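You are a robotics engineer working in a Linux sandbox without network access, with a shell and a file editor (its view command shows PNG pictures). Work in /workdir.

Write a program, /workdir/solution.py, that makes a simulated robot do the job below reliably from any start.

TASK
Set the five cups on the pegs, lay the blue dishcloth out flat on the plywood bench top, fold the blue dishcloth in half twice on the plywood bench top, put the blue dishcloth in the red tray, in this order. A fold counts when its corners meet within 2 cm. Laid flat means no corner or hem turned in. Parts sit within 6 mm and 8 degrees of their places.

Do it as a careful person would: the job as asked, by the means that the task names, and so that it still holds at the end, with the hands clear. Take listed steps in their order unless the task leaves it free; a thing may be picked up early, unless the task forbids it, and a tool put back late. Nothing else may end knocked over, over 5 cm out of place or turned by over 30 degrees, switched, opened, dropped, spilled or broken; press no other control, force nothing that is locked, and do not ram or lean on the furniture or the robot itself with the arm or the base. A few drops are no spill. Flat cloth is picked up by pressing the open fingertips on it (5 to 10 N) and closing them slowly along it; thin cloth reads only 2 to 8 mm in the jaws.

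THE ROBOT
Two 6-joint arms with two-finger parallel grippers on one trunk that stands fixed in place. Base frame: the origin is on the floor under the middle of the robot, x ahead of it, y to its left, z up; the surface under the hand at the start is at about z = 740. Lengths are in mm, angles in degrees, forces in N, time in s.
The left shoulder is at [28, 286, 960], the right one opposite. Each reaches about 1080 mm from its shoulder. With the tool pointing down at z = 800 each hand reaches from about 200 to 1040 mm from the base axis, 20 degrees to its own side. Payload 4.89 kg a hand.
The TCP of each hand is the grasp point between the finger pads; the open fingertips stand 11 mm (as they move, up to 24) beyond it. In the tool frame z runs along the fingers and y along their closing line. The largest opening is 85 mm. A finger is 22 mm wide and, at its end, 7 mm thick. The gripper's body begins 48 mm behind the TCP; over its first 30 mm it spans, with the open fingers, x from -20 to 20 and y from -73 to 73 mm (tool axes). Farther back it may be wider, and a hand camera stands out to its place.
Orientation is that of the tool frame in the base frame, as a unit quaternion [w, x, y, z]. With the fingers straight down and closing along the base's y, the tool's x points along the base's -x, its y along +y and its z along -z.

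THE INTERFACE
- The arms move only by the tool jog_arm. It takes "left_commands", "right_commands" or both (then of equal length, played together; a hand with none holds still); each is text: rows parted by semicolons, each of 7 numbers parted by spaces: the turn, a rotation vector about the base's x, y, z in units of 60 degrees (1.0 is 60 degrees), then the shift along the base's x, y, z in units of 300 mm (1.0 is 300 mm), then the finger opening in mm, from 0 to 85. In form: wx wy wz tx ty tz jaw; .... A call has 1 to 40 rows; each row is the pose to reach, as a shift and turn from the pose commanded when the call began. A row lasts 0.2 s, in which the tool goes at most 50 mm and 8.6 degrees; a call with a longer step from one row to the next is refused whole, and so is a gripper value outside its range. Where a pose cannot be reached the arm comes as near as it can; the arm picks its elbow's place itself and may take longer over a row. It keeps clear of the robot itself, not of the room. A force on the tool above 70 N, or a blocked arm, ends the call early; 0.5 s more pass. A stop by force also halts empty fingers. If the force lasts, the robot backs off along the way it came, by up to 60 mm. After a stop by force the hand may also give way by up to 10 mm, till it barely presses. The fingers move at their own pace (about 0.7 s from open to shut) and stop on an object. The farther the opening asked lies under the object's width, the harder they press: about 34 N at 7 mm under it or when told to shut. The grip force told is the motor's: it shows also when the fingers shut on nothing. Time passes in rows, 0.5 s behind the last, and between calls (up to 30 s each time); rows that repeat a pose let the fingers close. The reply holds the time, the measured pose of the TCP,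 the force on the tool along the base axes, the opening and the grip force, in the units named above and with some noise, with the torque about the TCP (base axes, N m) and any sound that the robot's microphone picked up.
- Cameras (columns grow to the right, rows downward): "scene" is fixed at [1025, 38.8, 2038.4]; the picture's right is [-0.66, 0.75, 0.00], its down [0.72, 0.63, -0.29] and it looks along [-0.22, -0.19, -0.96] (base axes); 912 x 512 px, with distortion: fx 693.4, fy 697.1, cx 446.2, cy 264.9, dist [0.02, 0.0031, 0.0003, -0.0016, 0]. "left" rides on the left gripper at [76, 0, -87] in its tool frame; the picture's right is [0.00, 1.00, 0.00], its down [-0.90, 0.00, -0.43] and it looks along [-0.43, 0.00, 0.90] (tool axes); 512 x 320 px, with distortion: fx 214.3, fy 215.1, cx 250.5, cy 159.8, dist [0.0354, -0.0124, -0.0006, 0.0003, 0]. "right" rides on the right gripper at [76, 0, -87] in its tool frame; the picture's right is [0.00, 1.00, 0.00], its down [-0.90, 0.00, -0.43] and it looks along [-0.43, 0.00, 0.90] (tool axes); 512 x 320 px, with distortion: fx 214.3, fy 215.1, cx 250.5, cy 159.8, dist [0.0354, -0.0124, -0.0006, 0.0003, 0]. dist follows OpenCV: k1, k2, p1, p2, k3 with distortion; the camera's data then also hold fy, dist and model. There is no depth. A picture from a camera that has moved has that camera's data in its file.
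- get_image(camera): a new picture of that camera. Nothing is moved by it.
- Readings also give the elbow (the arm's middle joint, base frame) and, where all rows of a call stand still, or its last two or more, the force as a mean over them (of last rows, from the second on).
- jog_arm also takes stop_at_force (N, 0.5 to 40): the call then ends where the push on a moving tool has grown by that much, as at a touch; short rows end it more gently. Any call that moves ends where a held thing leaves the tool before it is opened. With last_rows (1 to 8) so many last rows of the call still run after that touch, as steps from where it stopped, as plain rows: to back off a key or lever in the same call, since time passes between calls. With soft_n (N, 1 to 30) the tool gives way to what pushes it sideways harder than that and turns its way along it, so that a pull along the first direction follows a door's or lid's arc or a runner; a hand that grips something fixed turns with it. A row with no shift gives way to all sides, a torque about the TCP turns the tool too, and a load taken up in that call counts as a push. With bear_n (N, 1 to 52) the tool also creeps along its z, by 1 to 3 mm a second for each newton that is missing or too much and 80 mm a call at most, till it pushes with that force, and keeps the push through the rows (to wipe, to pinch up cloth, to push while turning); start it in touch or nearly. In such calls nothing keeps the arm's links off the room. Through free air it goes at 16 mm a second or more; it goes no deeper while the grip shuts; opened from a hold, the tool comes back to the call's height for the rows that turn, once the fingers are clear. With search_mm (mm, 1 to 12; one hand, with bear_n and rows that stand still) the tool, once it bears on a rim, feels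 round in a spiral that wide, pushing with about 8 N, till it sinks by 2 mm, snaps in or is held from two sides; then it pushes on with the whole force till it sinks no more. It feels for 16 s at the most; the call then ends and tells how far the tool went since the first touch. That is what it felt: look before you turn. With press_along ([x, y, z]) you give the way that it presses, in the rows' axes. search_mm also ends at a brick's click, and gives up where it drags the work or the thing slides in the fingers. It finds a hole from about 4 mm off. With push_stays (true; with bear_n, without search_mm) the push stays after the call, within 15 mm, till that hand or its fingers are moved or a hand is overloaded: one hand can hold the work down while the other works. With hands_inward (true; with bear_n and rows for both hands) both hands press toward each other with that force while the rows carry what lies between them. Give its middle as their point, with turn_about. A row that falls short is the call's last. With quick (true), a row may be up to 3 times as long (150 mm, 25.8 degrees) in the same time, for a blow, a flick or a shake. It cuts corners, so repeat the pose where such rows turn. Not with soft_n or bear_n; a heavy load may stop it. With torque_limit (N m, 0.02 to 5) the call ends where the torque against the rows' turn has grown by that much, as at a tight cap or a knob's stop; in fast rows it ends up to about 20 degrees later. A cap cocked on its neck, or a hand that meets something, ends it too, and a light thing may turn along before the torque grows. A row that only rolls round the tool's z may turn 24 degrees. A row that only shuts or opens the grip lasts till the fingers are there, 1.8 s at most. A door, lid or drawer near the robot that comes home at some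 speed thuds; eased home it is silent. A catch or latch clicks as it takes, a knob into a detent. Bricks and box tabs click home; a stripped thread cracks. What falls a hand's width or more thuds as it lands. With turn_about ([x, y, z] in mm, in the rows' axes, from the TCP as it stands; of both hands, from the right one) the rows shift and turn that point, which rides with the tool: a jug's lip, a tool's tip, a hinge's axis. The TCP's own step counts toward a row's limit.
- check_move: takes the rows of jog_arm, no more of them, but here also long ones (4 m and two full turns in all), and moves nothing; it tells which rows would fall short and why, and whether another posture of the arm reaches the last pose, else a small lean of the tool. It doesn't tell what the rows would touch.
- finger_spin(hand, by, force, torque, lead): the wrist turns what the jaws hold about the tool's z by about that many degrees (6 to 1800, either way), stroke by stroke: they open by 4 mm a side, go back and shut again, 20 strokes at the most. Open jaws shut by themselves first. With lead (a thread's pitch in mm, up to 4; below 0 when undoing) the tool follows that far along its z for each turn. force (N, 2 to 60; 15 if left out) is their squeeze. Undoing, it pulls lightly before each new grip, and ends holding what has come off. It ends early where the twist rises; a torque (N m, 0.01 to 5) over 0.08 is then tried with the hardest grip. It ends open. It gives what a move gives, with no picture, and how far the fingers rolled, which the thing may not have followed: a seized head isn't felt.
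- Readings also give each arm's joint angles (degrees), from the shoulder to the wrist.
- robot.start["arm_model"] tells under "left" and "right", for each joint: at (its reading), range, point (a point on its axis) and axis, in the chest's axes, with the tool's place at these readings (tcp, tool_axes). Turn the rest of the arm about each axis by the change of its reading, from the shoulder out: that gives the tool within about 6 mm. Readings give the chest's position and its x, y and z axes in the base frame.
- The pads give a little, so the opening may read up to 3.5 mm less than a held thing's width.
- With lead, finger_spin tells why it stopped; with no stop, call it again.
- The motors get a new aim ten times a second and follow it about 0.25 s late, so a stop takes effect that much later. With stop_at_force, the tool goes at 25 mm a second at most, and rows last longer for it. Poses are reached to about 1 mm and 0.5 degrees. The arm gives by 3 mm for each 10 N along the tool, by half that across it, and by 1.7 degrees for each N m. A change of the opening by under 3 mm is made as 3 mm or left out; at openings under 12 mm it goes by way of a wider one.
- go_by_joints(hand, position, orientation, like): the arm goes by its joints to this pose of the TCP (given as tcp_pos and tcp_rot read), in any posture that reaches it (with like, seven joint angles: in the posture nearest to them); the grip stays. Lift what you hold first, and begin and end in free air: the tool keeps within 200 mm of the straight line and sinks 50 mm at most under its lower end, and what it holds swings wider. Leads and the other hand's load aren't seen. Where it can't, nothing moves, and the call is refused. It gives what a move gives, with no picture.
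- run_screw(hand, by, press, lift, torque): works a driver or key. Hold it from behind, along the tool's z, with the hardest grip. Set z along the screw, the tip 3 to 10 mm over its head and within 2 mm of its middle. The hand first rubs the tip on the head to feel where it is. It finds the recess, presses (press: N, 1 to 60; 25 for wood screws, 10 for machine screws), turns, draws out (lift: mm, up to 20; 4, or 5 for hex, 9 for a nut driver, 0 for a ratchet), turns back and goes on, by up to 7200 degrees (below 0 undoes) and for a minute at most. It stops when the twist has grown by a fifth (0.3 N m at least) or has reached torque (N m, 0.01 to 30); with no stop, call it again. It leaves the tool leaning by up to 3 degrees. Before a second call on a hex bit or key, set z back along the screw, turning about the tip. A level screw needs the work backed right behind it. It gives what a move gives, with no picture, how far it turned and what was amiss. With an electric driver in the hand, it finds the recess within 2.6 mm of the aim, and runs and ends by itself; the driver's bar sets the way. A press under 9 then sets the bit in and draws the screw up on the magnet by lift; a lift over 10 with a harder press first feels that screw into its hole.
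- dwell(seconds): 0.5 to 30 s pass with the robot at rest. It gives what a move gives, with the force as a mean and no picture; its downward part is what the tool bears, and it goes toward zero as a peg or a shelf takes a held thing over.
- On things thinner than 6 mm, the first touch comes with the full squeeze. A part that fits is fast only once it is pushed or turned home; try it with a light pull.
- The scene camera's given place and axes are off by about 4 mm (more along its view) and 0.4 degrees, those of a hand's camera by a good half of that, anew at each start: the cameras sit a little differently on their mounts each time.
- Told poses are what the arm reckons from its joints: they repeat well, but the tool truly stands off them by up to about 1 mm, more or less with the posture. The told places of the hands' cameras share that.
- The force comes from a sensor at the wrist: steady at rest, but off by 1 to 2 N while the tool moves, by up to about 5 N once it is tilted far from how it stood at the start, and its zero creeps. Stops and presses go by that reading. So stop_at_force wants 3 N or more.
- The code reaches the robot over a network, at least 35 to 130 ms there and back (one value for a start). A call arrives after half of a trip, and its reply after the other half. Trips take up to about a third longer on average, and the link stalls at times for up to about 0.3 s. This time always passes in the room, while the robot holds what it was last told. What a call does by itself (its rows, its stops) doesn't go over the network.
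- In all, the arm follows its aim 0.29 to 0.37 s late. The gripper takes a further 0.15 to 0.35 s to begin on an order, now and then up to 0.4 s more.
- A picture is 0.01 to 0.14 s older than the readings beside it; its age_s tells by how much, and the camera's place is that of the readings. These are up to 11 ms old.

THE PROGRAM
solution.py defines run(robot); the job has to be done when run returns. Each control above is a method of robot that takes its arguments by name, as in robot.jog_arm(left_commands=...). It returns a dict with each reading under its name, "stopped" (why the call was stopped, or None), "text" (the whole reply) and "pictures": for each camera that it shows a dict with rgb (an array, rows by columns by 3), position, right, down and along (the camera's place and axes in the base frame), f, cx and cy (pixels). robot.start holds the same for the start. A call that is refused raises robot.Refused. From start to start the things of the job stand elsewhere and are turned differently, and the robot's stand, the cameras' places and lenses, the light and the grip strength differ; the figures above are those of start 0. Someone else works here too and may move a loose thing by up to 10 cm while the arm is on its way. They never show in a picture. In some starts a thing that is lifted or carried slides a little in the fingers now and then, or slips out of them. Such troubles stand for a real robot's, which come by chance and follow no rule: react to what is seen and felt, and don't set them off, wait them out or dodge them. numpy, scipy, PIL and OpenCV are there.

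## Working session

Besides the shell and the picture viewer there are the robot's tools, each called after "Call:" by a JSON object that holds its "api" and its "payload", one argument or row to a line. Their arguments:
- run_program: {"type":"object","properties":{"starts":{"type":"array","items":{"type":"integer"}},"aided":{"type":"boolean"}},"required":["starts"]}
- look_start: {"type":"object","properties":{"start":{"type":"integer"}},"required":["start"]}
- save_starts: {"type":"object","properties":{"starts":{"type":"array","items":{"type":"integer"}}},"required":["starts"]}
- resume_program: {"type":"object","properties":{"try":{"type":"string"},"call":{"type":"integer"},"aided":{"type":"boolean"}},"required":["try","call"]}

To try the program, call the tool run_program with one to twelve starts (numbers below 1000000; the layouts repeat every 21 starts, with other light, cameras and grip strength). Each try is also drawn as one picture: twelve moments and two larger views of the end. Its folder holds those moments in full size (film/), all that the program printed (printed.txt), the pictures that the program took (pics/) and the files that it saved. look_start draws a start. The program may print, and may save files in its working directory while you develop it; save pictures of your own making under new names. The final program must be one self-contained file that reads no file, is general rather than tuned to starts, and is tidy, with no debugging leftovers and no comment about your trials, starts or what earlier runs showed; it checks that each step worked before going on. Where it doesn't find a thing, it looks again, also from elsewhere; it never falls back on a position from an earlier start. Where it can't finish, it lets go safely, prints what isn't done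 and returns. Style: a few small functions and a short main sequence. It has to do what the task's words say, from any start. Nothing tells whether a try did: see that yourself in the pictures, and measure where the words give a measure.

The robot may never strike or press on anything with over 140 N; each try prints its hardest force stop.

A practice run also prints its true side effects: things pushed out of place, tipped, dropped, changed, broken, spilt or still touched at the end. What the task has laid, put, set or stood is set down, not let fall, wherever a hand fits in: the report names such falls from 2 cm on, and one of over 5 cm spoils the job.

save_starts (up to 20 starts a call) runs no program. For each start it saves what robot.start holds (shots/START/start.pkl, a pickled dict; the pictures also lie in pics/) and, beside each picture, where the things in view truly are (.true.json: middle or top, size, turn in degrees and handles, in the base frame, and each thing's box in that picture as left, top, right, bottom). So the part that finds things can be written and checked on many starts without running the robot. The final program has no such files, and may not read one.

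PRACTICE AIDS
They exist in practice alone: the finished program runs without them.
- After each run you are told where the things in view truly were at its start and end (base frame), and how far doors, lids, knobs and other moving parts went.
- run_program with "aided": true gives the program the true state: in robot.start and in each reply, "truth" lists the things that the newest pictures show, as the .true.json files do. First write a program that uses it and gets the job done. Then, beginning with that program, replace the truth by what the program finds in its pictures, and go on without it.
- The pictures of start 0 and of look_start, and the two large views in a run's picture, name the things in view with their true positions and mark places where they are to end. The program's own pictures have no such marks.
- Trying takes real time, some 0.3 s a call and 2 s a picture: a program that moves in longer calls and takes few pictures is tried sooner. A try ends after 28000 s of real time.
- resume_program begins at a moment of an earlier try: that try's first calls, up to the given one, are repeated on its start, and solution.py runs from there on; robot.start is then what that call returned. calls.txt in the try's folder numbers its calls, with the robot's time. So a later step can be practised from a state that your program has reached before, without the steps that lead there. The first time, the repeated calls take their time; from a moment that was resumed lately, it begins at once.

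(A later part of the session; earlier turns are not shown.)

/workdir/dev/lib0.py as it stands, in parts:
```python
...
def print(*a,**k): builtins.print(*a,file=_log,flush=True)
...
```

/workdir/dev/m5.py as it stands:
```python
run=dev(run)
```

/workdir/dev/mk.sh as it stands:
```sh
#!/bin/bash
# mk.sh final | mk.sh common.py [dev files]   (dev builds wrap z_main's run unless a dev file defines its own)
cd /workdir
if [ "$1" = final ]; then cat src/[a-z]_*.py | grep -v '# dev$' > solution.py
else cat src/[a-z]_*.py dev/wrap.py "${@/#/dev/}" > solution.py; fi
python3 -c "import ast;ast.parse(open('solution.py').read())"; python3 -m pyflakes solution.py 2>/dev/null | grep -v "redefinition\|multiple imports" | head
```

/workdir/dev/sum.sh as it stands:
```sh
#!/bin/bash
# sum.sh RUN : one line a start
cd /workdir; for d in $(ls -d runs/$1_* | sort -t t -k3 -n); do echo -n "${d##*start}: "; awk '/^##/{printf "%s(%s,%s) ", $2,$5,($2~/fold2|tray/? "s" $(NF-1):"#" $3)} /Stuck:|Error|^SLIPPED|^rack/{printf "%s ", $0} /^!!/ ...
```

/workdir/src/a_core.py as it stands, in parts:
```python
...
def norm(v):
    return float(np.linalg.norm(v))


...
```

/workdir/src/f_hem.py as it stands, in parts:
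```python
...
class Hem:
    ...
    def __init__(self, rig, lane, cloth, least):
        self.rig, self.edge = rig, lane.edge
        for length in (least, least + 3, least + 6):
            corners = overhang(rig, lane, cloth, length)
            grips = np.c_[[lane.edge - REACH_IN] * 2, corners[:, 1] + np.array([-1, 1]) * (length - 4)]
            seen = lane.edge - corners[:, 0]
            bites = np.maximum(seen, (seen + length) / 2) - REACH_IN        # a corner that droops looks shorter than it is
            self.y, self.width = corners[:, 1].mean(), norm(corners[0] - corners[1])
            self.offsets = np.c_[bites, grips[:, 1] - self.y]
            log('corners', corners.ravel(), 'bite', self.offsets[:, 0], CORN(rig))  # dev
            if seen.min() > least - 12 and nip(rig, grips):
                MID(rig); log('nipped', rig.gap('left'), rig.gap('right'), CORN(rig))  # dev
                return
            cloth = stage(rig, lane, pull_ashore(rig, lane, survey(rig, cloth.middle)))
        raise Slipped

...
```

```bash
cd /workdir; python3 - <<'E'
p='src/f_hem.py'; s=open(p).read()
s=s.replace("for length in (least, least + 3, least + 6):","for length, visible in ((least, least - 12), (least + 2, 3), (least + 5, 0)):")
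s=s.replace("if seen.min() > least - 12 and nip","if seen.min() > visible and nip")
open(p,'w').write(s)
E
dev/mk.sh common.py m5.py
```

```text
(no output)
```

Call:
{"api": "run_program", "payload": {
  "starts": [134,132,138,139,140,141,142,143,144,145],
  "aided": true
}}

```text
start 134: the program ran to its end; ended at 686 s after 306 calls; force stops 0; side effects: none; picture: runs/056_start134/film.png
truly, at the start (base frame, mm): cup drainer middle [726.0, -123.0, 761.0], turned -92.0 degrees; green dosing cup middle [625.0, 111.0, 760.0], turned 136.0 degrees; green dosing cup middle [634.0, -73.0, 760.0], turned 176.0 degrees; green dosing cup middle [626.0, -328.0, 760.0], turned -110.0 degrees; green dosing cup middle [688.0, -403.0, 760.0], turned 103.0 degrees; green dosing cup middle [649.0, 14.0, 760.0], turned -111.0 degrees; blue dishcloth middle [841.0, -367.0, 761.0], its own corners [[804.0, -311.0, 741.0], [785.0, -432.0, 763.0], [799.0, -430.0, 777.0], [941.0, -324.0, 741.0]], 27% lying open; plywood bench top top [888.0, -336.0, 740.0], turned -90.0 degrees; cloth tray top [896.0, -95.0, 744.0], turned -90.0 degrees; purple tip cap middle [663.0, 187.0, 748.0], turned -180.0 degrees; white squeeze bottle middle [748.0, 90.0, 778.0], turned -82.0 degrees; black tip cap middle [663.0, 242.0, 748.0], turned -180.0 degrees; pink nozzle middle [728.0, 177.0, 757.0], turned -180.0 degrees; white nozzle middle [728.0, 239.0, 757.0], turned 180.0 degrees; white tip cap middle [663.0, 297.0, 748.0], turned -180.0 degrees; black nozzle middle [728.0, 301.0, 757.0], turned 180.0 degrees
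truly, at the end (base frame, mm): cup drainer middle [726.0, -123.0, 761.0], turned -92.0 degrees; green dosing cup middle [728.0, -12.0, 772.0], turned 134.0 degrees; green dosing cup middle [725.0, -121.0, 772.0], turned -125.0 degrees; green dosing cup middle [726.0, -176.0, 772.0], turned -107.0 degrees; green dosing cup middle [722.0, -232.0, 772.0], turned 103.0 degrees; green dosing cup middle [727.0, -65.0, 772.0], turned 29.0 degrees; blue dishcloth middle [895.0, -91.0, 748.0], its own corners [[824.0, -160.0, 753.0], [819.0, -156.0, 754.0], [823.0, -160.0, 750.0], [823.0, -159.0, 747.0]], 26% lying open; plywood bench top top [888.0, -336.0, 740.0], turned -90.0 degrees; cloth tray top [896.0, -95.0, 744.0], turned -90.0 degrees; black tip cap middle [663.0, 242.0, 748.0], turned -180.0 degrees; purple tip cap middle [663.0, 187.0, 748.0], turned -180.0 degrees; white tip cap middle [663.0, 297.0, 748.0], turned -180.0 degrees; white nozzle middle [728.0, 239.0, 757.0], turned 180.0 degrees; pink nozzle middle [728.0, 177.0, 757.0], turned -180.0 degrees; black nozzle middle [728.0, 301.0, 757.0], turned 180.0 degrees; purple nozzle middle [728.0, 363.0, 757.0], turned -180.0 degrees
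Done.

start 132: the program ran to its end; ended at 2201 s after 974 calls; force stops 0; side effects: none; picture: runs/056_start132/film.png
truly, at the start (base frame, mm): cup drainer middle [730.0, -128.0, 761.0], turned -86.0 degrees; green dosing cup middle [645.0, 11.0, 760.0], turned 175.0 degrees; green dosing cup middle [619.0, -70.0, 760.0], turned 177.0 degrees; green dosing cup middle [611.0, -367.0, 760.0], turned -148.0 degrees; green dosing cup middle [614.0, -153.0, 760.0], turned 132.0 degrees; green dosing cup middle [643.0, -289.0, 760.0], turned -144.0 degrees; blue dishcloth middle [845.0, -321.0, 760.0], its own corners [[820.0, -253.0, 741.0], [790.0, -352.0, 750.0], [810.0, -328.0, 780.0], [963.0, -328.0, 741.0]], 26% lying open; plywood bench top top [888.0, -336.0, 740.0], turned -90.0 degrees; cloth tray top [896.0, -95.0, 744.0], turned -90.0 degrees; white squeeze bottle middle [748.0, 90.0, 778.0], turned -82.0 degrees; purple tip cap middle [663.0, 187.0, 748.0], turned -180.0 degrees; pink nozzle middle [728.0, 177.0, 757.0], turned -180.0 degrees; black tip cap middle [663.0, 242.0, 748.0], turned -180.0 degrees; white nozzle middle [728.0, 239.0, 757.0], turned 180.0 degrees; purple squeeze bottle middle [838.0, 90.0, 778.0], turned -101.0 degrees; white tip cap middle [663.0, 297.0, 748.0], turned -180.0 degrees
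truly, at the end (base frame, mm): cup drainer middle [730.0, -128.0, 761.0], turned -86.0 degrees; green dosing cup middle [735.0, -237.0, 772.0], turned -42.0 degrees; green dosing cup middle [722.0, -19.0, 772.0], turned 176.0 degrees; green dosing cup middle [732.0, -184.0, 772.0], turned -148.0 degrees; green dosing cup middle [726.0, -72.0, 772.0], turned 169.0 degrees; green dosing cup middle [729.0, -128.0, 772.0], turned -124.0 degrees; blue dishcloth middle [890.0, -91.0, 749.0], its own corners [[812.0, -155.0, 749.0], [817.0, -163.0, 751.0], [826.0, -166.0, 758.0], [813.0, -144.0, 745.0]], 27% lying open; plywood bench top top [888.0, -336.0, 740.0], turned -90.0 degrees; cloth tray top [896.0, -95.0, 744.0], turned -90.0 degrees; black tip cap middle [663.0, 242.0, 748.0], turned -180.0 degrees; purple tip cap middle [663.0, 187.0, 748.0], turned -180.0 degrees; white tip cap middle [663.0, 297.0, 748.0], turned -180.0 degrees; pink tip cap middle [663.0, 352.0, 748.0], turned -180.0 degrees; white nozzle middle [728.0, 239.0, 757.0], turned 180.0 degrees; pink nozzle middle [728.0, 177.0, 757.0], turned -180.0 degrees; black nozzle middle [728.0, 301.0, 757.0], turned 180.0 degrees
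Done.

start 138: the program ran to its end; ended at 695 s after 319 calls; force stops 0; side effects: none; picture: runs/056_start138/film.png
truly, at the start (base frame, mm): cup drainer middle [723.0, -137.0, 761.0], turned -89.0 degrees; green dosing cup middle [667.0, 76.0, 760.0], turned -103.0 degrees; green dosing cup middle [621.0, 1.0, 760.0], turned 129.0 degrees; green dosing cup middle [689.0, -393.0, 760.0], turned 114.0 degrees; green dosing cup middle [633.0, -91.0, 760.0], turned -34.0 degrees; green dosing cup middle [704.0, -317.0, 760.0], turned -105.0 degrees; blue dishcloth middle [870.0, -401.0, 757.0], its own corners [[861.0, -333.0, 745.0], [782.0, -450.0, 742.0], [828.0, -491.0, 741.0], [976.0, -373.0, 742.0]], 30% lying open; plywood bench top top [888.0, -336.0, 740.0], turned -90.0 degrees; cloth tray top [896.0, -95.0, 744.0], turned -90.0 degrees; purple tip cap middle [663.0, 187.0, 748.0], turned -180.0 degrees; white squeeze bottle middle [748.0, 90.0, 778.0], turned -82.0 degrees; black tip cap middle [663.0, 242.0, 748.0], turned -180.0 degrees; pink nozzle middle [728.0, 177.0, 757.0], turned -180.0 degrees; white nozzle middle [728.0, 239.0, 757.0], turned 180.0 degrees; white tip cap middle [663.0, 297.0, 748.0], turned -180.0 degrees; purple squeeze bottle middle [838.0, 90.0, 778.0], turned -101.0 degrees
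truly, at the end (base frame, mm): cup drainer middle [723.0, -136.0, 761.0], turned -89.0 degrees; green dosing cup middle [721.0, -26.0, 772.0], turned -74.0 degrees; green dosing cup middle [722.0, -81.0, 772.0], turned 179.0 degrees; green dosing cup middle [724.0, -247.0, 772.0], turned 113.0 degrees; green dosing cup middle [723.0, -136.0, 772.0], turned 36.0 degrees; green dosing cup middle [723.0, -192.0, 772.0], turned -104.0 degrees; blue dishcloth middle [893.0, -91.0, 748.0], its own corners [[819.0, -162.0, 751.0], [824.0, -161.0, 758.0], [819.0, -159.0, 746.0], [814.0, -149.0, 750.0]], 26% lying open; plywood bench top top [888.0, -336.0, 740.0], turned -90.0 degrees; cloth tray top [896.0, -95.0, 744.0], turned -90.0 degrees; black tip cap middle [663.0, 242.0, 748.0], turned -180.0 degrees; purple tip cap middle [663.0, 187.0, 748.0], turned -180.0 degrees; white tip cap middle [663.0, 297.0, 748.0], turned -180.0 degrees; pink tip cap middle [663.0, 352.0, 748.0], turned -180.0 degrees; white nozzle middle [728.0, 239.0, 757.0], turned 180.0 degrees; pink nozzle middle [728.0, 177.0, 757.0], turned -180.0 degrees; black nozzle middle [728.0, 301.0, 757.0], turned 180.0 degrees
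Done.

start 139: the program ran to its end; ended at 859 s after 403 calls; force stops 0; side effects: none; picture: runs/056_start139/film.png
truly, at the start (base frame, mm): cup drainer middle [725.0, -106.0, 761.0], turned -90.0 degrees; green dosing cup middle [656.0, -261.0, 760.0], turned 92.0 degrees; green dosing cup middle [631.0, -48.0, 760.0], turned -52.0 degrees; green dosing cup middle [658.0, 83.0, 760.0], turned -34.0 degrees; green dosing cup middle [650.0, -184.0, 760.0], turned -166.0 degrees; green dosing cup middle [688.0, -378.0, 760.0], turned -12.0 degrees; blue dishcloth middle [940.0, -366.0, 759.0], its own corners [[909.0, -301.0, 741.0], [889.0, -420.0, 751.0], [909.0, -433.0, 752.0], [1041.0, -338.0, 741.0]], 26% lying open; plywood bench top top [888.0, -337.0, 740.0], turned -90.0 degrees; cloth tray top [896.0, -95.0, 744.0], turned -90.0 degrees; white squeeze bottle middle [748.0, 90.0, 778.0], turned -82.0 degrees; purple tip cap middle [663.0, 187.0, 748.0], turned 180.0 degrees; pink nozzle middle [728.0, 177.0, 757.0], turned 180.0 degrees; purple squeeze bottle middle [838.0, 90.0, 778.0], turned -101.0 degrees; black tip cap middle [663.0, 242.0, 748.0], turned 180.0 degrees; white nozzle middle [728.0, 239.0, 757.0], turned 180.0 degrees; white tip cap middle [663.0, 297.0, 748.0], turned 180.0 degrees
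truly, at the end (base frame, mm): cup drainer middle [725.0, -106.0, 761.0], turned -90.0 degrees; green dosing cup middle [725.0, -160.0, 772.0], turned 112.0 degrees; green dosing cup middle [725.0, -50.0, 772.0], turned 8.0 degrees; green dosing cup middle [725.0, 4.0, 772.0], turned -14.0 degrees; green dosing cup middle [725.0, -104.0, 772.0], turned -46.0 degrees; green dosing cup middle [725.0, -216.0, 772.0], turned -12.0 degrees; blue dishcloth middle [893.0, -89.0, 748.0], its own corners [[821.0, -157.0, 748.0], [815.0, -149.0, 749.0], [819.0, -159.0, 756.0], [824.0, -158.0, 756.0]], 27% lying open; plywood bench top top [888.0, -337.0, 740.0], turned -90.0 degrees; cloth tray top [896.0, -95.0, 744.0], turned -90.0 degrees; black tip cap middle [663.0, 242.0, 748.0], turned 180.0 degrees; purple tip cap middle [663.0, 187.0, 748.0], turned 180.0 degrees; white tip cap middle [663.0, 297.0, 748.0], turned 180.0 degrees; pink tip cap middle [663.0, 352.0, 748.0], turned 180.0 degrees; white nozzle middle [728.0, 239.0, 757.0], turned 180.0 degrees; pink nozzle middle [728.0, 177.0, 757.0], turned 180.0 degrees; black nozzle middle [728.0, 301.0, 757.0], turned 180.0 degrees
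Done.

start 140: the program ran to its end; ended at 714 s after 324 calls; force stops 0; side effects: none; picture: runs/056_start140/film.png
truly, at the start (base frame, mm): cup drainer middle [723.0, -99.0, 761.0], turned -92.0 degrees; green dosing cup middle [780.0, 202.0, 760.0], turned -180.0 degrees; green dosing cup middle [640.0, -15.0, 760.0], turned 157.0 degrees; green dosing cup middle [636.0, -117.0, 760.0], turned 170.0 degrees; green dosing cup middle [638.0, -197.0, 760.0], turned -165.0 degrees; green dosing cup middle [663.0, -283.0, 760.0], turned -143.0 degrees; blue dishcloth middle [929.0, -295.0, 758.0], its own corners [[879.0, -240.0, 741.0], [873.0, -370.0, 742.0], [950.0, -396.0, 741.0], [980.0, -167.0, 741.0]], 34% lying open; plywood bench top top [888.0, -286.0, 740.0], turned -90.0 degrees; cloth tray top [896.0, -45.0, 744.0], turned -90.0 degrees; white squeeze bottle middle [748.0, 140.0, 778.0], turned -82.0 degrees; purple tip cap middle [663.0, 237.0, 748.0], turned -180.0 degrees; pink nozzle middle [728.0, 227.0, 757.0], turned -180.0 degrees; black tip cap middle [663.0, 292.0, 748.0], turned -180.0 degrees; purple squeeze bottle middle [838.0, 140.0, 778.0], turned -101.0 degrees; white nozzle middle [728.0, 289.0, 757.0], turned 180.0 degrees; white tip cap middle [663.0, 347.0, 748.0], turned -180.0 degrees
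truly, at the end (base frame, mm): cup drainer middle [723.0, -99.0, 761.0], turned -92.0 degrees; green dosing cup middle [728.0, 12.0, 772.0], turned 80.0 degrees; green dosing cup middle [725.0, -46.0, 772.0], turned -135.0 degrees; green dosing cup middle [723.0, -101.0, 772.0], turned -138.0 degrees; green dosing cup middle [720.0, -157.0, 772.0], turned -54.0 degrees; green dosing cup middle [719.0, -210.0, 772.0], turned -142.0 degrees; blue dishcloth middle [895.0, -51.0, 748.0], its own corners [[829.0, -125.0, 757.0], [827.0, -124.0, 756.0], [829.0, -126.0, 755.0], [828.0, -122.0, 749.0]], 26% lying open; plywood bench top top [888.0, -286.0, 740.0], turned -90.0 degrees; cloth tray top [896.0, -45.0, 744.0], turned -90.0 degrees; purple tip cap middle [663.0, 237.0, 748.0], turned -180.0 degrees; black tip cap middle [663.0, 292.0, 748.0], turned -180.0 degrees; white tip cap middle [663.0, 347.0, 748.0], turned -180.0 degrees; pink nozzle middle [728.0, 227.0, 757.0], turned -180.0 degrees; white nozzle middle [728.0, 289.0, 757.0], turned 180.0 degrees; white squeeze bottle middle [748.0, 140.0, 778.0], turned -82.0 degrees; black nozzle middle [728.0, 351.0, 757.0], turned 180.0 degrees
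Done.

start 141: the program ran to its end; ended at 775 s after 380 calls; force stops 0; side effects: none; picture: runs/056_start141/film.png
truly, at the start (base frame, mm): cup drainer middle [730.0, -165.0, 761.0], turned -91.0 degrees; green dosing cup middle [640.0, -53.0, 760.0], turned -171.0 degrees; green dosing cup middle [639.0, -128.0, 760.0], turned -127.0 degrees; green dosing cup middle [615.0, 20.0, 760.0], turned -140.0 degrees; green dosing cup middle [632.0, -257.0, 760.0], turned 152.0 degrees; green dosing cup middle [630.0, -323.0, 760.0], turned -175.0 degrees; blue dishcloth middle [828.0, -373.0, 757.0], its own corners [[808.0, -312.0, 741.0], [763.0, -423.0, 755.0], [806.0, -451.0, 741.0], [922.0, -382.0, 741.0]], 30% lying open; plywood bench top top [888.0, -337.0, 740.0], turned -90.0 degrees; cloth tray top [896.0, -95.0, 744.0], turned -90.0 degrees; white squeeze bottle middle [748.0, 90.0, 778.0], turned -82.0 degrees; purple tip cap middle [663.0, 187.0, 748.0], turned 180.0 degrees; pink nozzle middle [728.0, 177.0, 757.0], turned 180.0 degrees; purple squeeze bottle middle [838.0, 90.0, 778.0], turned -101.0 degrees; black tip cap middle [663.0, 242.0, 748.0], turned 180.0 degrees; white nozzle middle [728.0, 239.0, 757.0], turned 180.0 degrees; white tip cap middle [663.0, 297.0, 748.0], turned 180.0 degrees
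truly, at the end (base frame, mm): cup drainer middle [731.0, -165.0, 761.0], turned -91.0 degrees; green dosing cup middle [731.0, -108.0, 772.0], turned -120.0 degrees; green dosing cup middle [729.0, -163.0, 772.0], turned -68.0 degrees; green dosing cup middle [731.0, -54.0, 772.0], turned -139.0 degrees; green dosing cup middle [728.0, -218.0, 772.0], turned -167.0 degrees; green dosing cup middle [728.0, -275.0, 772.0], turned -166.0 degrees; blue dishcloth middle [893.0, -98.0, 749.0], its own corners [[828.0, -174.0, 752.0], [820.0, -161.0, 747.0], [827.0, -174.0, 754.0], [833.0, -175.0, 756.0]], 26% lying open; plywood bench top top [888.0, -337.0, 740.0], turned -90.0 degrees; cloth tray top [896.0, -95.0, 744.0], turned -90.0 degrees; black tip cap middle [663.0, 242.0, 748.0], turned 180.0 degrees; purple tip cap middle [663.0, 187.0, 748.0], turned 180.0 degrees; white tip cap middle [663.0, 297.0, 748.0], turned 180.0 degrees; pink tip cap middle [663.0, 352.0, 748.0], turned 180.0 degrees; white nozzle middle [728.0, 239.0, 757.0], turned 180.0 degrees; pink nozzle middle [728.0, 177.0, 757.0], turned 180.0 degrees; black nozzle middle [728.0, 301.0, 757.0], turned 180.0 degrees
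Done.

start 142: the program ran to its end; ended at 785 s after 370 calls; force stops 0; side effects: none; picture: runs/056_start142/film.png
truly, at the start (base frame, mm): cup drainer middle [719.0, -176.0, 761.0], turned -88.0 degrees; green dosing cup middle [655.0, 126.0, 760.0], turned 52.0 degrees; green dosing cup middle [623.0, -52.0, 760.0], turned 170.0 degrees; green dosing cup middle [622.0, -124.0, 760.0], turned -128.0 degrees; green dosing cup middle [622.0, -198.0, 760.0], turned 173.0 degrees; green dosing cup middle [620.0, -289.0, 760.0], turned -79.0 degrees; blue dishcloth middle [859.0, -360.0, 759.0], its own corners [[800.0, -299.0, 741.0], [813.0, -410.0, 743.0], [848.0, -451.0, 762.0], [944.0, -301.0, 742.0]], 26% lying open; plywood bench top top [888.0, -336.0, 740.0], turned -90.0 degrees; cloth tray top [896.0, -95.0, 744.0], turned -90.0 degrees; purple tip cap middle [663.0, 187.0, 748.0], turned -180.0 degrees; white squeeze bottle middle [748.0, 90.0, 778.0], turned -82.0 degrees; pink nozzle middle [728.0, 177.0, 757.0], turned -180.0 degrees; black tip cap middle [663.0, 242.0, 748.0], turned -180.0 degrees; white nozzle middle [728.0, 239.0, 757.0], turned 180.0 degrees; white tip cap middle [663.0, 297.0, 748.0], turned -180.0 degrees; purple squeeze bottle middle [838.0, 90.0, 778.0], turned -101.0 degrees
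truly, at the end (base frame, mm): cup drainer middle [719.0, -179.0, 761.0], turned -88.0 degrees; green dosing cup middle [715.0, -69.0, 772.0], turned 46.0 degrees; green dosing cup middle [717.0, -127.0, 772.0], turned -49.0 degrees; green dosing cup middle [718.0, -179.0, 772.0], turned -74.0 degrees; green dosing cup middle [721.0, -234.0, 772.0], turned -136.0 degrees; green dosing cup middle [723.0, -288.0, 772.0], turned -29.0 degrees; blue dishcloth middle [890.0, -99.0, 748.0], its own corners [[818.0, -165.0, 756.0], [816.0, -164.0, 754.0], [822.0, -174.0, 750.0], [822.0, -173.0, 748.0]], 27% lying open; plywood bench top top [888.0, -336.0, 740.0], turned -90.0 degrees; cloth tray top [896.0, -95.0, 744.0], turned -90.0 degrees; black tip cap middle [663.0, 242.0, 748.0], turned -180.0 degrees; purple tip cap middle [663.0, 187.0, 748.0], turned -180.0 degrees; white tip cap middle [663.0, 297.0, 748.0], turned -180.0 degrees; pink tip cap middle [663.0, 352.0, 748.0], turned -180.0 degrees; white nozzle middle [728.0, 239.0, 757.0], turned 180.0 degrees; pink nozzle middle [728.0, 177.0, 757.0], turned -180.0 degrees; black nozzle middle [728.0, 301.0, 757.0], turned 180.0 degrees
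Done.

start 143: the program ran to its end; ended at 1533 s after 719 calls; force stops 0; side effects: none; picture: runs/056_start143/film.png
truly, at the start (base frame, mm): cup drainer middle [712.0, -234.0, 761.0], turned -90.0 degrees; green dosing cup middle [666.0, 8.0, 760.0], turned 71.0 degrees; green dosing cup middle [619.0, -62.0, 760.0], turned 118.0 degrees; green dosing cup middle [762.0, -542.0, 760.0], turned -24.0 degrees; green dosing cup middle [630.0, -166.0, 760.0], turned 103.0 degrees; green dosing cup middle [739.0, -434.0, 760.0], turned 111.0 degrees; blue dishcloth middle [836.0, -450.0, 760.0], its own corners [[831.0, -387.0, 741.0], [745.0, -480.0, 762.0], [777.0, -519.0, 750.0], [950.0, -395.0, 741.0]], 29% lying open; plywood bench top top [888.0, -436.0, 740.0], turned -90.0 degrees; cloth tray top [896.0, -195.0, 744.0], turned -90.0 degrees; purple tip cap middle [663.0, 87.0, 748.0], turned -180.0 degrees; white squeeze bottle middle [748.0, -10.0, 778.0], turned -82.0 degrees; black tip cap middle [663.0, 142.0, 748.0], turned -180.0 degrees; pink nozzle middle [728.0, 77.0, 757.0], turned -180.0 degrees; white nozzle middle [728.0, 139.0, 757.0], turned 180.0 degrees; white tip cap middle [663.0, 197.0, 748.0], turned -180.0 degrees; black nozzle middle [728.0, 201.0, 757.0], turned 180.0 degrees
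truly, at the end (base frame, mm): cup drainer middle [708.0, -233.0, 761.0], turned -91.0 degrees; green dosing cup middle [708.0, -123.0, 772.0], turned 73.0 degrees; green dosing cup middle [707.0, -178.0, 772.0], turned 117.0 degrees; green dosing cup middle [704.0, -342.0, 772.0], turned 16.0 degrees; green dosing cup middle [706.0, -232.0, 772.0], turned 171.0 degrees; green dosing cup middle [705.0, -289.0, 772.0], turned -137.0 degrees; blue dishcloth middle [896.0, -191.0, 749.0], its own corners [[823.0, -259.0, 747.0], [826.0, -259.0, 754.0], [822.0, -261.0, 754.0], [819.0, -251.0, 750.0]], 26% lying open; plywood bench top top [888.0, -436.0, 740.0], turned -90.0 degrees; cloth tray top [896.0, -195.0, 744.0], turned -90.0 degrees; pink tip cap middle [663.0, 252.0, 748.0], turned -180.0 degrees; white tip cap middle [663.0, 197.0, 748.0], turned -180.0 degrees; black tip cap middle [663.0, 142.0, 748.0], turned -180.0 degrees; purple tip cap middle [663.0, 87.0, 748.0], turned -180.0 degrees; black nozzle middle [728.0, 201.0, 757.0], turned 180.0 degrees; purple nozzle middle [728.0, 263.0, 757.0], turned -180.0 degrees; white nozzle middle [728.0, 139.0, 757.0], turned 180.0 degrees
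Done.

start 144: the program ran to its end; ended at 697 s after 332 calls; force stops 0; side effects: none; picture: runs/056_start144/film.png
truly, at the start (base frame, mm): cup drainer middle [720.0, -157.0, 761.0], turned -88.0 degrees; green dosing cup middle [681.0, 91.0, 760.0], turned -134.0 degrees; green dosing cup middle [633.0, -25.0, 760.0], turned -165.0 degrees; green dosing cup middle [629.0, -154.0, 760.0], turned -154.0 degrees; green dosing cup middle [714.0, -448.0, 760.0], turned 1.0 degrees; green dosing cup middle [602.0, -356.0, 760.0], turned -149.0 degrees; blue dishcloth middle [838.0, -317.0, 756.0], its own corners [[829.0, -259.0, 741.0], [732.0, -362.0, 745.0], [817.0, -450.0, 741.0], [963.0, -310.0, 742.0]], 38% lying open; plywood bench top top [888.0, -336.0, 740.0], turned -90.0 degrees; cloth tray top [896.0, -95.0, 744.0], turned -90.0 degrees; purple tip cap middle [663.0, 187.0, 748.0], turned -180.0 degrees; white squeeze bottle middle [748.0, 90.0, 778.0], turned -82.0 degrees; black tip cap middle [663.0, 242.0, 748.0], turned -180.0 degrees; pink nozzle middle [728.0, 177.0, 757.0], turned -180.0 degrees; white nozzle middle [728.0, 239.0, 757.0], turned 180.0 degrees; white tip cap middle [663.0, 297.0, 748.0], turned -180.0 degrees; black nozzle middle [728.0, 301.0, 757.0], turned 180.0 degrees
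truly, at the end (base frame, mm): cup drainer middle [720.0, -157.0, 761.0], turned -88.0 degrees; green dosing cup middle [716.0, -47.0, 772.0], turned -84.0 degrees; green dosing cup middle [717.0, -102.0, 772.0], turned -86.0 degrees; green dosing cup middle [719.0, -158.0, 772.0], turned -83.0 degrees; green dosing cup middle [721.0, -268.0, 772.0], turned 0.0 degrees; green dosing cup middle [721.0, -212.0, 772.0], turned -149.0 degrees; blue dishcloth middle [889.0, -90.0, 749.0], its own corners [[819.0, -164.0, 749.0], [811.0, -151.0, 747.0], [819.0, -161.0, 750.0], [820.0, -159.0, 752.0]], 26% lying open; plywood bench top top [888.0, -336.0, 740.0], turned -90.0 degrees; cloth tray top [896.0, -95.0, 744.0], turned -90.0 degrees; black tip cap middle [663.0, 242.0, 748.0], turned -180.0 degrees; purple tip cap middle [663.0, 187.0, 748.0], turned -180.0 degrees; white tip cap middle [663.0, 297.0, 748.0], turned -180.0 degrees; pink tip cap middle [663.0, 352.0, 748.0], turned -180.0 degrees; white nozzle middle [728.0, 239.0, 757.0], turned 180.0 degrees; pink nozzle middle [728.0, 177.0, 757.0], turned -180.0 degrees; black nozzle middle [728.0, 301.0, 757.0], turned 180.0 degrees
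Done.

start 145: the program ran to its end; ended at 803 s after 365 calls; force stops 0; side effects: none; picture: runs/056_start145/film.png
truly, at the start (base frame, mm): cup drainer middle [717.0, -150.0, 761.0], turned -89.0 degrees; green dosing cup middle [622.0, 62.0, 760.0], turned -153.0 degrees; green dosing cup middle [613.0, -36.0, 760.0], turned -171.0 degrees; green dosing cup middle [629.0, -140.0, 760.0], turned -25.0 degrees; green dosing cup middle [652.0, -415.0, 760.0], turned 52.0 degrees; green dosing cup middle [634.0, -308.0, 760.0], turned -92.0 degrees; blue dishcloth middle [895.0, -402.0, 758.0], its own corners [[896.0, -336.0, 742.0], [803.0, -431.0, 742.0], [821.0, -494.0, 741.0], [1023.0, -374.0, 741.0]], 31% lying open; plywood bench top top [888.0, -336.0, 740.0], turned -90.0 degrees; cloth tray top [896.0, -95.0, 744.0], turned -90.0 degrees; white squeeze bottle middle [748.0, 90.0, 778.0], turned -82.0 degrees; purple tip cap middle [663.0, 187.0, 748.0], turned -180.0 degrees; pink nozzle middle [728.0, 177.0, 757.0], turned -180.0 degrees; black tip cap middle [663.0, 242.0, 748.0], turned -180.0 degrees; white nozzle middle [728.0, 239.0, 757.0], turned 180.0 degrees; purple squeeze bottle middle [838.0, 90.0, 778.0], turned -101.0 degrees; white tip cap middle [663.0, 297.0, 748.0], turned -180.0 degrees
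truly, at the end (base frame, mm): cup drainer middle [717.0, -150.0, 761.0], turned -89.0 degrees; green dosing cup middle [713.0, -40.0, 772.0], turned -153.0 degrees; green dosing cup middle [714.0, -95.0, 772.0], turned -121.0 degrees; green dosing cup middle [714.0, -150.0, 772.0], turned 46.0 degrees; green dosing cup middle [716.0, -261.0, 772.0], turned 52.0 degrees; green dosing cup middle [716.0, -206.0, 772.0], turned -73.0 degrees; blue dishcloth middle [893.0, -101.0, 748.0], its own corners [[822.0, -173.0, 750.0], [825.0, -171.0, 756.0], [828.0, -177.0, 746.0], [824.0, -173.0, 746.0]], 26% lying open; plywood bench top top [888.0, -336.0, 740.0], turned -90.0 degrees; cloth tray top [896.0, -95.0, 744.0], turned -90.0 degrees; black tip cap middle [663.0, 242.0, 748.0], turned -180.0 degrees; purple tip cap middle [663.0, 187.0, 748.0], turned -180.0 degrees; white tip cap middle [663.0, 297.0, 748.0], turned -180.0 degrees; pink tip cap middle [663.0, 352.0, 748.0], turned -180.0 degrees; white nozzle middle [728.0, 239.0, 757.0], turned 180.0 degrees; pink nozzle middle [728.0, 177.0, 757.0], turned -180.0 degrees; black nozzle middle [728.0, 301.0, 757.0], turned 180.0 degrees
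Done.
```

```bash
cd /workdir; dev/sum.sh 056 | cut -c1-700; python3 dev/f3.py 056 | cut -c1-200
```

```text
132: near(0.29,#122) left(0.59,#150) left(0.67,#186) left(0.64,#200) SLIPPED draw_over_edge 208 0.4 2.9 near(0.48,#242) left(0.61,#270) left(0.72,#298) left(0.86,#318) brush(0.98,#346) face(0.95,#362) face(0.93,#411) brush(0.99,#452) left(0.99,#468) brush(0.95,#496) left(0.92,#512) brush(0.92,#542) face(0.92,#558) brush(0.95,#599) face(0.94,#615) brush(0.95,#656) left(0.9,#672) face(0.92,#700) face(0.89,#733) left(0.88,#764) left(0.91,#784) face(0.92,#804) brush(0.98,#837) flat(0.99,#857) fold1(0.51,#894) swung(0.53,#906) fold2(0.26,s25) tray(0.27,s28) t=2200
134: near(0.28,#83) left(0.63,#119) left(0.8,#149) brush(0.96,#177) flat(0.98,#197) fold1(0.49,#224) swung(0.5,#238) fold2(0.26,s11) tray(0.26,s8) t=685
138: near(0.3,#86) near(0.47,#114) left(0.62,#142) left(0.84,#170) brush(0.98,#198) flat(0.99,#218) fold1(0.52,#245) swung(0.51,#257) fold2(0.27,s16) tray(0.26,s17) t=694
139: near(0.3,#98) near(0.34,#126) near(0.46,#155) left(0.77,#191) face(0.75,#205) brush(1.0,#282) flat(1.0,#302) fold1(0.51,#329) swung(0.52,#341) fold2(0.27,s12) tray(0.27,s14) t=858
140: near(0.42,#95) left(0.61,#125) left(0.81,#145) left(0.8,#167) brush(0.98,#195) flat(0.98,#215) fold1(0.52,#250) swung(0.51,#262) fold2(0.27,s9) tray(0.26,s8) t=713
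141: near(0.31,#86) near(0.45,#114) face(0.79,#142) brush(0.98,#243) flat(0.98,#263) fold1(0.51,#298) swung(0.51,#312) fold2(0.26,s20) tray(0.26,s21) t=775
142: rack [ 717.9 -181.6   92.2] [ 0.  40.1] near(0.27,#97) left(0.58,#125) left(0.75,#161) face(0.92,#189) brush(1.0,#238) flat(1.0,#258) fold1(0.51,#285) swung(0.52,#297) fold2(0.27,s13) tray(0.27,s12) rack [ 717.5 -141.6   92.3] [  0.4 -40. ] t=784
143: rack [ 708.6 -236.5   89.2] [ 0. 57.] near(0.34,#117) left(0.65,#161) left(0.83,#207) brush(0.98,#253) flat(0.98,#273) fold1(0.5,#308) near(0.5,#308) near(0.47,#344) face(0.78,#381) brush(0.97,#414) flat(0.95,#436) fold1(0.5,#471) near(0.5,#471) near(0.27,#515) left(0.81,#559) brush(0.95,#587) flat(0.96,#607) fold1(0.5,#634) swung(0.49,#646) fold2(0.26,s10) tray(0.26,s11) rack [ 708.9 -179.9   89. ] [ -0.3 -56.6] t=1532
144: near(0.43,#114) near(0.62,#142) face(0.81,#162) brush(0.99,#211) flat(1.0,#231) fold1(0.51,#258) swung(0.53,#270) fold2(0.27,s18) tray(0.26,s15) t=696
145: near(0.35,#102) near(0.64,#130) near(0.62,#144) left(0.75,#172) left(0.77,#214) brush(0.98,#242) flat(0.98,#262) fold1(0.51,#289) swung(0.51,#303) fold2(0.26,s12) tray(0.26,s12) t=803
056_132 bite (  9,  6) oz ( -5,  0) nip (  1, -4, 13) (  0,  0,  6) | seen ( -1, -2) held (  0,-11, 15) ( 10,  9, 18) end ( -1, -7,  8) ( 12,  4,  7)
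056_134 bite (  7,  6) oz ( -4,  1) nip ( -2, -1, 12) (  1, -1,  7) | seen ( -2, -2) held (  2, -6, 16) (  9,  0, 21) end ( -3, -1,  1) (  6, -2,  7)
056_138 bite (  8,  8) oz (  4, -5) nip (  0, -1,  2) ( -2,  3, 13) | seen ( -0, -1) held (  4, -3, 22) (  6,  2, 18) end (  1, -1,  9) (  4, -4,  1)
056_139 bite (  7,  8) oz ( -5, -5) nip (  1, -2, 12) ( -1,  1, 13) | seen ( -2, -4) held (  2, -2, 16) (  8,  3, 24) end (  0,  0,  2) (  5, -1,  1)
056_140 bite (  7,  7) oz ( -1, 11) nip ( -1,  0,  9) ( -1,  2, -4) | seen ( -2, -2) held (  4, -1, 17) (  7,  3, 21) end (  1,  2,  3) (  8,  1, 14)
056_141 bite (  9,  5) oz ( -5,-11) nip (  0, -2, 13) ( -2, -3, 19) | seen ( -2, -2) held ( -1, -9, 23) (  8, -1, 25) end ( -3, -6,  6) (  1, -3,  1)
056_142 bite (  9, 10) oz ( -5, -5) nip ( -1, -4, 14) (  0, -1, 13) | seen ( -2, -2) held (  1, -5, 19) (  5,  2, 24) end ( -1,  1,  2) (  2, -1,  2)
056_143 bite (  7,  7) oz ( -3, 20) nip ( -1, -1, 12) ( -3, -3,-13) | seen ( -1, -2) held (  2, -2, 17) (  6,  5, 19) end ( -1,  0,  2) (  5,  3, 10)
056_143 bite (  8, 10) oz ( -6,  2) nip (  0, -3, 16) (  0,  1,  6) | seen ( -2, -1) held (  2, -3, 17) (  4,  6, 19) end (  1,  2,  2) (  2,  4,  5)
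056_143 bite (  5,  8) oz ( -8, -7) nip ( -4, -6, 15) ( -2,  1, 16) | seen ( -2, -1) held (  3, -5, 16) (  4,  6, 20) end (  3, -2,  1) (  0,  2,  5)
056_144 bite (  9,  8) oz ( -8, -3) nip ( -3, -1, 16) ( -1,  1, 11) | seen ( -1, -1) held (  4, -4, 24) (  5,  5, 24) end (  3,  0,  2) (  1,  2,  2)
056_145 bite (  8,  7) oz ( -2, -8) nip (  0, -2,  9) ( -2,  1, 17) | seen (  0, -2) held (  1, -3, 23) (  3,  1, 21) end (  0,  1,  8) ( -1, -2,  2)
```

```bash
cd /workdir; cat > dev/f5.py <<'E'
# second fold, stage by stage: T = upper layer of fold 1, B = lower; L = end that is nipped, R = the other
import sys,glob,re,json,numpy as np
def C(l): return np.array(json.loads(l[l.index('[['):].strip()),float)
f=lambda v:'('+','.join(f'{x:3.0f}' for x in v)+')'
rows=[]
for run in sys.argv[1:]:
  for d in sorted(glob.glob(f'/workdir/runs/{run}_*')):
    A=open(d+'/log.txt').read().split('\n'); L=[l for l in A if re.match('bottom|held|nipped|corners|## (flat|fold|tray|swung)',l) and '[[' in l]
    for i,l in enumerate(L):
        if not (l.startswith('## swung') and len(L)>i+5 and L[i+5].startswith('## fold2')): continue
        b1=C(L[max(k for k in range(i) if L[k].startswith('bottom'))])
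        (TL,TR)=sorted(np.argsort(-b1[:,2])[:2],key=lambda k:-b1[k,1]); (BL,BR)=sorted(np.argsort(b1[:,2])[:2],key=lambda k:-b1[k,1])
        f1=C(L[i-1]); s,o,n,b,h,e=[C(L[i+k]) for k in range(6)]
        seen=np.array([float(x) for x in re.findall(r'-?\d+\.?\d*',L[i+3][:L[i+3].index('[[')])]).reshape(2,2)
        span=max(np.linalg.norm(p-q) for p in e for q in e)
        rows.append((span,d.split('/')[-1].replace('_start','_').ljust(7),'f1 L',f((f1[TL]-f1[BL])[:2]),'R',f((f1[TR]-f1[BR])[:2]),'| sw L',f((s[TL]-s[BL])[:2]),'R',f((s[TR]-s[BR])[:2]),'| bot R',f(b[TR]-b[BR]),'B-seen',f(b[BR,:2]-seen[1]),'| end-TR: TL',f((e[TL]-e[TR])[:2]),'BL',f((e[BL]-e[TR])[:2]),'BR',f((e[BR]-e[TR])[:2])))
for r in sorted(rows,reverse=True)[:int(__import__('os').environ.get('N',30))]: print('%2.0f'%r[0],*r[1:])
E
N=34 python3 dev/f5.py 052 054 056
```

```text
30 054_126 f1 L ( 21,-10) R (  3,  2) | sw L ( 11, 21) R ( -2,  4) | bot R (  5,-13,-12) B-seen ( -5, 14) | end-TR: TL (  9, 23) BL ( -3,  4) BR ( -7, 11)
26 052_114 f1 L ( 11,  5) R (  3, -2) | sw L ( -3, 11) R (  2,  3) | bot R (  1, -5,  1) B-seen ( -2,  4) | end-TR: TL (-10, 24) BL (-10, 15) BR ( -2,  5)
25 056_132 f1 L ( -1, -7) R ( 12,  4) | sw L (  8, -2) R (  0, 12) | bot R (  1, 11, -4) B-seen ( -1, -4) | end-TR: TL ( 10,-18) BL (  2,-17) BR ( -1,-12)
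24 052_105 f1 L ( 16, -4) R (  5, -2) | sw L (  6, 18) R ( -1, 14) | bot R ( -3, 11,-13) B-seen (  1,  2) | end-TR: TL (  3,  4) BL ( -3,-16) BR (  3,-12)
21 056_141 f1 L ( -3, -6) R (  1, -3) | sw L (  8, -2) R (  3,  2) | bot R (  9,-12,  7) B-seen (-11, 13) | end-TR: TL (  1, -1) BL ( -5,  0) BR (-11, 13)
20 052_105 f1 L ( 10, -2) R (  9,  2) | sw L (  2, 11) R ( -1,  9) | bot R (  2, -2,-15) B-seen ( -3, -0) | end-TR: TL (  4, 12) BL (  0,  2) BR ( -3, -1)
20 054_122 f1 L (  4, -1) R (  3, -1) | sw L (  2,  3) R (  0,  3) | bot R (  4,-21,-14) B-seen ( -5, 22) | end-TR: TL (  2,  9) BL ( -1,  3) BR (-10, 16)
19 054_122 f1 L ( -2,  0) R (  8, -2) | sw L (  0, -1) R (  1,  8) | bot R ( -2,  6,-10) B-seen ( -1,  2) | end-TR: TL (  5, -9) BL (  3, -8) BR (  3, -5)
19 052_105 f1 L ( 11,  4) R ( 13, -2) | sw L ( -3, 12) R (  1, 14) | bot R ( -2, 14,-12) B-seen ( -5,  0) | end-TR: TL (  3,  0) BL (  7,-11) BR ( -1,-15)
18 052_109 f1 L (  2,  3) R (  5, -2) | sw L ( -2,  1) R (  2,  5) | bot R (  8, -5, -1) B-seen ( -4, -1) | end-TR: TL ( -8, 14) BL ( -6,  8) BR ( -8,  6)
18 056_144 f1 L (  3,  0) R (  1,  2) | sw L (  0,  3) R ( -1,  2) | bot R ( 10,-16, -2) B-seen ( -9, 10) | end-TR: TL ( -8, 10) BL ( -6,  6) BR (-10, 15)
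18 052_116 f1 L (  3, -2) R ( 15, -1) | sw L (  4,  4) R (  3, 17) | bot R ( -4, 16, -7) B-seen ( -4,  1) | end-TR: TL (  9, -9) BL (  6,-11) BR (  4,-17)
18 052_110 f1 L (  3,  3) R ( 12, 11) | sw L ( -2,  3) R (-12, 12) | bot R (  8,  2,-12) B-seen ( -3,  1) | end-TR: TL ( -1, -5) BL ( -1, -6) BR ( -4, -2)
17 054_123 f1 L ( -2,  1) R (  1, -3) | sw L (  1, -1) R (  3,  2) | bot R (  7,-13, -2) B-seen ( -7,  8) | end-TR: TL ( -2, -2) BL ( -5, -2) BR ( -7, 12)
17 054_124 f1 L ( -1,  1) R (  9, -1) | sw L (  0, -1) R (  1, 10) | bot R (  1,  4, -7) B-seen ( -1, -2) | end-TR: TL (  0, -3) BL (  0, -2) BR ( -1, -3)
17 054_117 f1 L (  3, -1) R (  6, -5) | sw L (  5,  3) R (  5,  6) | bot R (  5, -9, -2) B-seen ( -6,  7) | end-TR: TL (  1, -2) BL ( -4, -5) BR ( -5,  8)
17 052_115 f1 L ( -2, -2) R (  7, -2) | sw L (  2, -3) R (  2,  8) | bot R (  2,  1, -6) B-seen ( -4, -1) | end-TR: TL (  1, -7) BL (  0, -4) BR (  0, -1)
16 056_138 f1 L (  1, -1) R (  4, -4) | sw L (  2,  1) R (  4,  4) | bot R (  6,-11, -4) B-seen ( -5,  9) | end-TR: TL (  0, -2) BL ( -3, -3) BR ( -7, 10)
16 054_122 f1 L (  1, -3) R (  3, -3) | sw L (  3,  1) R (  2,  3) | bot R (  2,-11,-15) B-seen ( -2, 10) | end-TR: TL (-10,  8) BL (-10,  0) BR ( -7,  6)
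16 052_107 f1 L ( -3, -2) R ( 23, 12) | sw L (  3, -2) R (-12, 24) | bot R (  1,  9,-14) B-seen ( -2,  0) | end-TR: TL (  1,-11) BL ( -2, -7) BR ( -1, -8)
15 052_111 f1 L (  2, -2) R (  9, -3) | sw L (  2,  1) R (  3,  9) | bot R (  4, -9, -3) B-seen ( -7,  8) | end-TR: TL ( -4,  7) BL ( -5,  3) BR ( -5,  7)
15 052_108 f1 L (  2,  2) R (  0, -3) | sw L (  2,  1) R (  1,  1) | bot R (  4, -3,  0) B-seen ( -0,  3) | end-TR: TL ( -8,  9) BL (-11,  8) BR ( -4,  4)
14 052_113 f1 L (  2,  3) R ( 12, -2) | sw L (  1,  1) R (  1, 13) | bot R ( -1,  6, -1) B-seen ( -4, -3) | end-TR: TL (  5,-12) BL (  5,-12) BR (  0, -7)
14 052_112 f1 L (  4, -1) R (  8, -2) | sw L (  2,  4) R (  3,  8) | bot R ( -1,  7, -2) B-seen ( -3, -1) | end-TR: TL (  7, -9) BL (  2,-11) BR (  1, -7)
14 052_105 f1 L (  5,  1) R (  9,  0) | sw L (  0,  5) R (  1,  9) | bot R (  0,  8, -3) B-seen ( -4, -1) | end-TR: TL (  4, -3) BL (  3, -7) BR (  1, -8)
14 052_114 f1 L ( 14,  6) R ( -1,  3) | sw L ( -6, 14) R ( -3,  1) | bot R ( -2,  2,  0) B-seen (  0, -1) | end-TR: TL (  3,  6) BL ( -4,  0) BR (  1, -2)
13 056_142 f1 L ( -1,  1) R (  2, -1) | sw L (  1, -1) R (  0,  2) | bot R (  1,  2, -2) B-seen ( -1,  1) | end-TR: TL ( -7,  9) BL ( -7,  9) BR (  0, -1)
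12 056_145 f1 L (  0,  1) R ( -1, -2) | sw L (  0,  1) R (  2,  1) | bot R (  2, -4,  1) B-seen ( -2,  3) | end-TR: TL ( -6,  6) BL ( -7,  3) BR ( -3,  4)
12 056_139 f1 L (  0,  0) R (  5, -1) | sw L (  0,  2) R (  2,  7) | bot R (  8, -9, -2) B-seen ( -8,  6) | end-TR: TL ( -2,  0) BL ( -4, -1) BR ( -8,  9)
12 052_106 f1 L ( -3,  5) R (  2, -1) | sw L ( -3, -3) R (  2,  2) | bot R (  2, -4,  0) B-seen ( -1,  1) | end-TR: TL ( -8,  8) BL ( -7,  9) BR ( -2,  4)
12 054_121 f1 L ( -1,  0) R (  4,  0) | sw L (  1,  0) R ( -1,  5) | bot R (  3,  3, -2) B-seen ( -2,  1) | end-TR: TL ( -5, -6) BL ( -6, -4) BR ( -3, -2)
11 056_134 f1 L ( -3, -1) R (  6, -2) | sw L (  3, -3) R (  2,  6) | bot R (  3,  2, -3) B-seen ( -3, -1) | end-TR: TL ( -5,  0) BL ( -8,  3) BR ( -3, -2)
11 056_143 f1 L (  3, -2) R (  0,  2) | sw L (  2,  4) R ( -2,  0) | bot R (  4,-10, -8) B-seen ( -5,  9) | end-TR: TL ( -2,  3) BL ( -5,  0) BR ( -5,  9)
10 054_118 f1 L (  2, -4) R (  9, -3) | sw L (  7,  1) R (  2, 10) | bot R (  4, -2, -2) B-seen ( -2, -1) | end-TR: TL ( -4,  0) BL ( -9, -1) BR ( -4,  2)
```

```bash
cd /workdir; cat > dev/f6.py <<'E'
# second fold: offset between the two pairs' middles, stage by stage
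import sys,glob,re,json,numpy as np
def C(l): return np.array(json.loads(l[l.index('[['):].strip()),float)
f=lambda v:'('+','.join(f'{x:3.0f}' for x in v)+')'
N=lambda l:np.array([float(x) for x in re.findall(r'-?\d+\.?\d*',l[:l.index('[[')])])
rows=[];X=[]
for run in sys.argv[1:]:
  for d in sorted(glob.glob(f'/workdir/runs/{run}_*')):
    A=open(d+'/log.txt').read().split('\n'); L=[l for l in A if re.match('bottom|held|nipped|corners|## (flat|fold|tray|swung)',l) and '[[' in l]
    for i,l in enumerate(L):
        if not (l.startswith('## swung') and len(L)>i+5 and L[i+5].startswith('## fold2')): continue
        b1=C(L[max(k for k in range(i) if L[k].startswith('bottom'))])
        (TL,TR)=sorted(np.argsort(-b1[:,2])[:2],key=lambda k:-b1[k,1]); (BL,BR)=sorted(np.argsort(b1[:,2])[:2],key=lambda k:-b1[k,1])
        s,o,n,b,h,e=[C(L[i+k])[:,:2] for k in range(6)]
        seen=N(L[i+3]).reshape(2,2); co=N(L[i+1])[:4].reshape(2,2)
        U=lambda c:(c[TL]+c[BL])/2; W=lambda c:(c[TR]+c[BR])/2
        D=U(e)-W(e); wl=np.linalg.norm(seen[0]-seen[1]); wu=np.linalg.norm(co[0]-co[1]); turn=np.degrees(np.arctan2(*(seen[0]-seen[1])[::-1]))-90
        X.append(np.r_[D,wl-wu,turn,U(h)-W(h)])
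        rows.append((np.linalg.norm(D),d.split('/')[-1].replace('_start','_').ljust(7),'D',f(D),'held',f(U(h)-W(h)),'| w lo %3.0f up %3.0f turn %3.0f'%(wl,wu,turn),'| nipU-seen',f(U(n)-co[1]),'W-seen',f(W(b)-seen[1]),'Wmoved',f(W(h)-W(b)),f(W(e)-W(h)),'Umoved',f(U(e)-U(h))))
for r in sorted(rows,reverse=True)[:int(__import__('os').environ.get('N',30))]: print(*r[1:])
X=np.array(X); np.set_printoptions(precision=2,suppress=True); print(len(X),X.mean(0),X.std(0)); print(np.corrcoef(X.T)[:2])
E
N=16 python3 dev/f6.py 052 054 056
```

```text
052_114 D ( -9, 17) held (  3, 10) | w lo 148 up 147 turn  -5 | nipU-seen ( -2, 10) W-seen ( -1,  2) Wmoved (  0,  0) ( -0,  0) Umoved (-12,  8)
056_132 D (  6,-12) held (  8, -4) | w lo 141 up 145 turn   1 | nipU-seen (  4, -1) W-seen ( -1,  1) Wmoved ( -3,  0) ( -1,  0) Umoved ( -3, -8)
056_142 D ( -7, 10) held (  5,  2) | w lo 146 up 146 turn  -2 | nipU-seen ( -1,  3) W-seen ( -0,  2) Wmoved ( -0,  0) (  0, -0) Umoved (-12,  7)
054_126 D (  6,  8) held ( 10,  6) | w lo 148 up 146 turn   1 | nipU-seen (  5, 13) W-seen ( -2,  7) Wmoved ( -0,  0) ( -0, -1) Umoved ( -4,  0)
052_108 D ( -8,  6) held ( -2,  3) | w lo 143 up 143 turn  -2 | nipU-seen ( -4,  4) W-seen (  2,  2) Wmoved ( -1,  0) (  0, -1) Umoved ( -6,  2)
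052_113 D (  5, -8) held (  8, -2) | w lo 139 up 145 turn   3 | nipU-seen (  2, -1) W-seen ( -4,  0) Wmoved (  0,  0) ( -0, -0) Umoved ( -4, -6)
052_106 D ( -6,  6) held (  2,  3) | w lo 143 up 145 turn  -2 | nipU-seen (  1,  1) W-seen ( -0, -1) Wmoved ( -0,  0) (  0,  0) Umoved ( -8,  4)
052_109 D ( -3,  8) held (  4,  8) | w lo 140 up 140 turn   1 | nipU-seen (  3,  2) W-seen (  0, -4) Wmoved (  0, -0) (  0,  0) Umoved ( -6,  0)
052_105 D (  4,  8) held (  8,  8) | w lo 142 up 145 turn  -2 | nipU-seen (  2,  5) W-seen ( -2, -1) Wmoved ( -0, -2) ( -1, -1) Umoved ( -5, -1)
054_123 D (  0, -8) held (  6, -2) | w lo 143 up 145 turn   2 | nipU-seen ( -1, -1) W-seen ( -4,  2) Wmoved (  0, -0) (  0,  0) Umoved ( -6, -6)
056_141 D (  4, -7) held ( 10, -7) | w lo 146 up 146 turn   4 | nipU-seen ( -0, -2) W-seen ( -6,  7) Wmoved ( -1,  0) (  0, -2) Umoved ( -6, -2)
056_138 D (  2, -8) held (  6, -2) | w lo 144 up 145 turn   1 | nipU-seen ( -0,  1) W-seen ( -2,  3) Wmoved (  0, -0) ( -0,  0) Umoved ( -4, -6)
052_112 D (  4, -6) held ( 10, -4) | w lo 146 up 146 turn  -1 | nipU-seen (  2, -2) W-seen ( -3,  3) Wmoved (  0,  0) ( -1,  0) Umoved ( -6, -2)
054_117 D (  1, -8) held (  8, -3) | w lo 143 up 145 turn   1 | nipU-seen (  2, -1) W-seen ( -4,  3) Wmoved (  0,  0) (  0, -0) Umoved ( -6, -5)
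054_122 D ( -6,  1) held ( -1,  8) | w lo 147 up 141 turn   1 | nipU-seen ( -8,  6) W-seen ( -1,  5) Wmoved ( -0, -2) ( -1, -1) Umoved ( -6, -8)
054_122 D (  2, -6) held (  5, -2) | w lo 148 up 145 turn   3 | nipU-seen ( -1, -1) W-seen ( -2,  5) Wmoved ( -1,  0) (  0,  0) Umoved ( -2, -3)
37 [-0.31 -0.76  0.61  0.38  5.41  0.82] [4.17 6.01 3.49 2.19 2.97 4.  ]
[[ 1.   -0.54 -0.07  0.52  0.82 -0.47]
 [-0.54  1.    0.21 -0.51 -0.29  0.8 ]]
```

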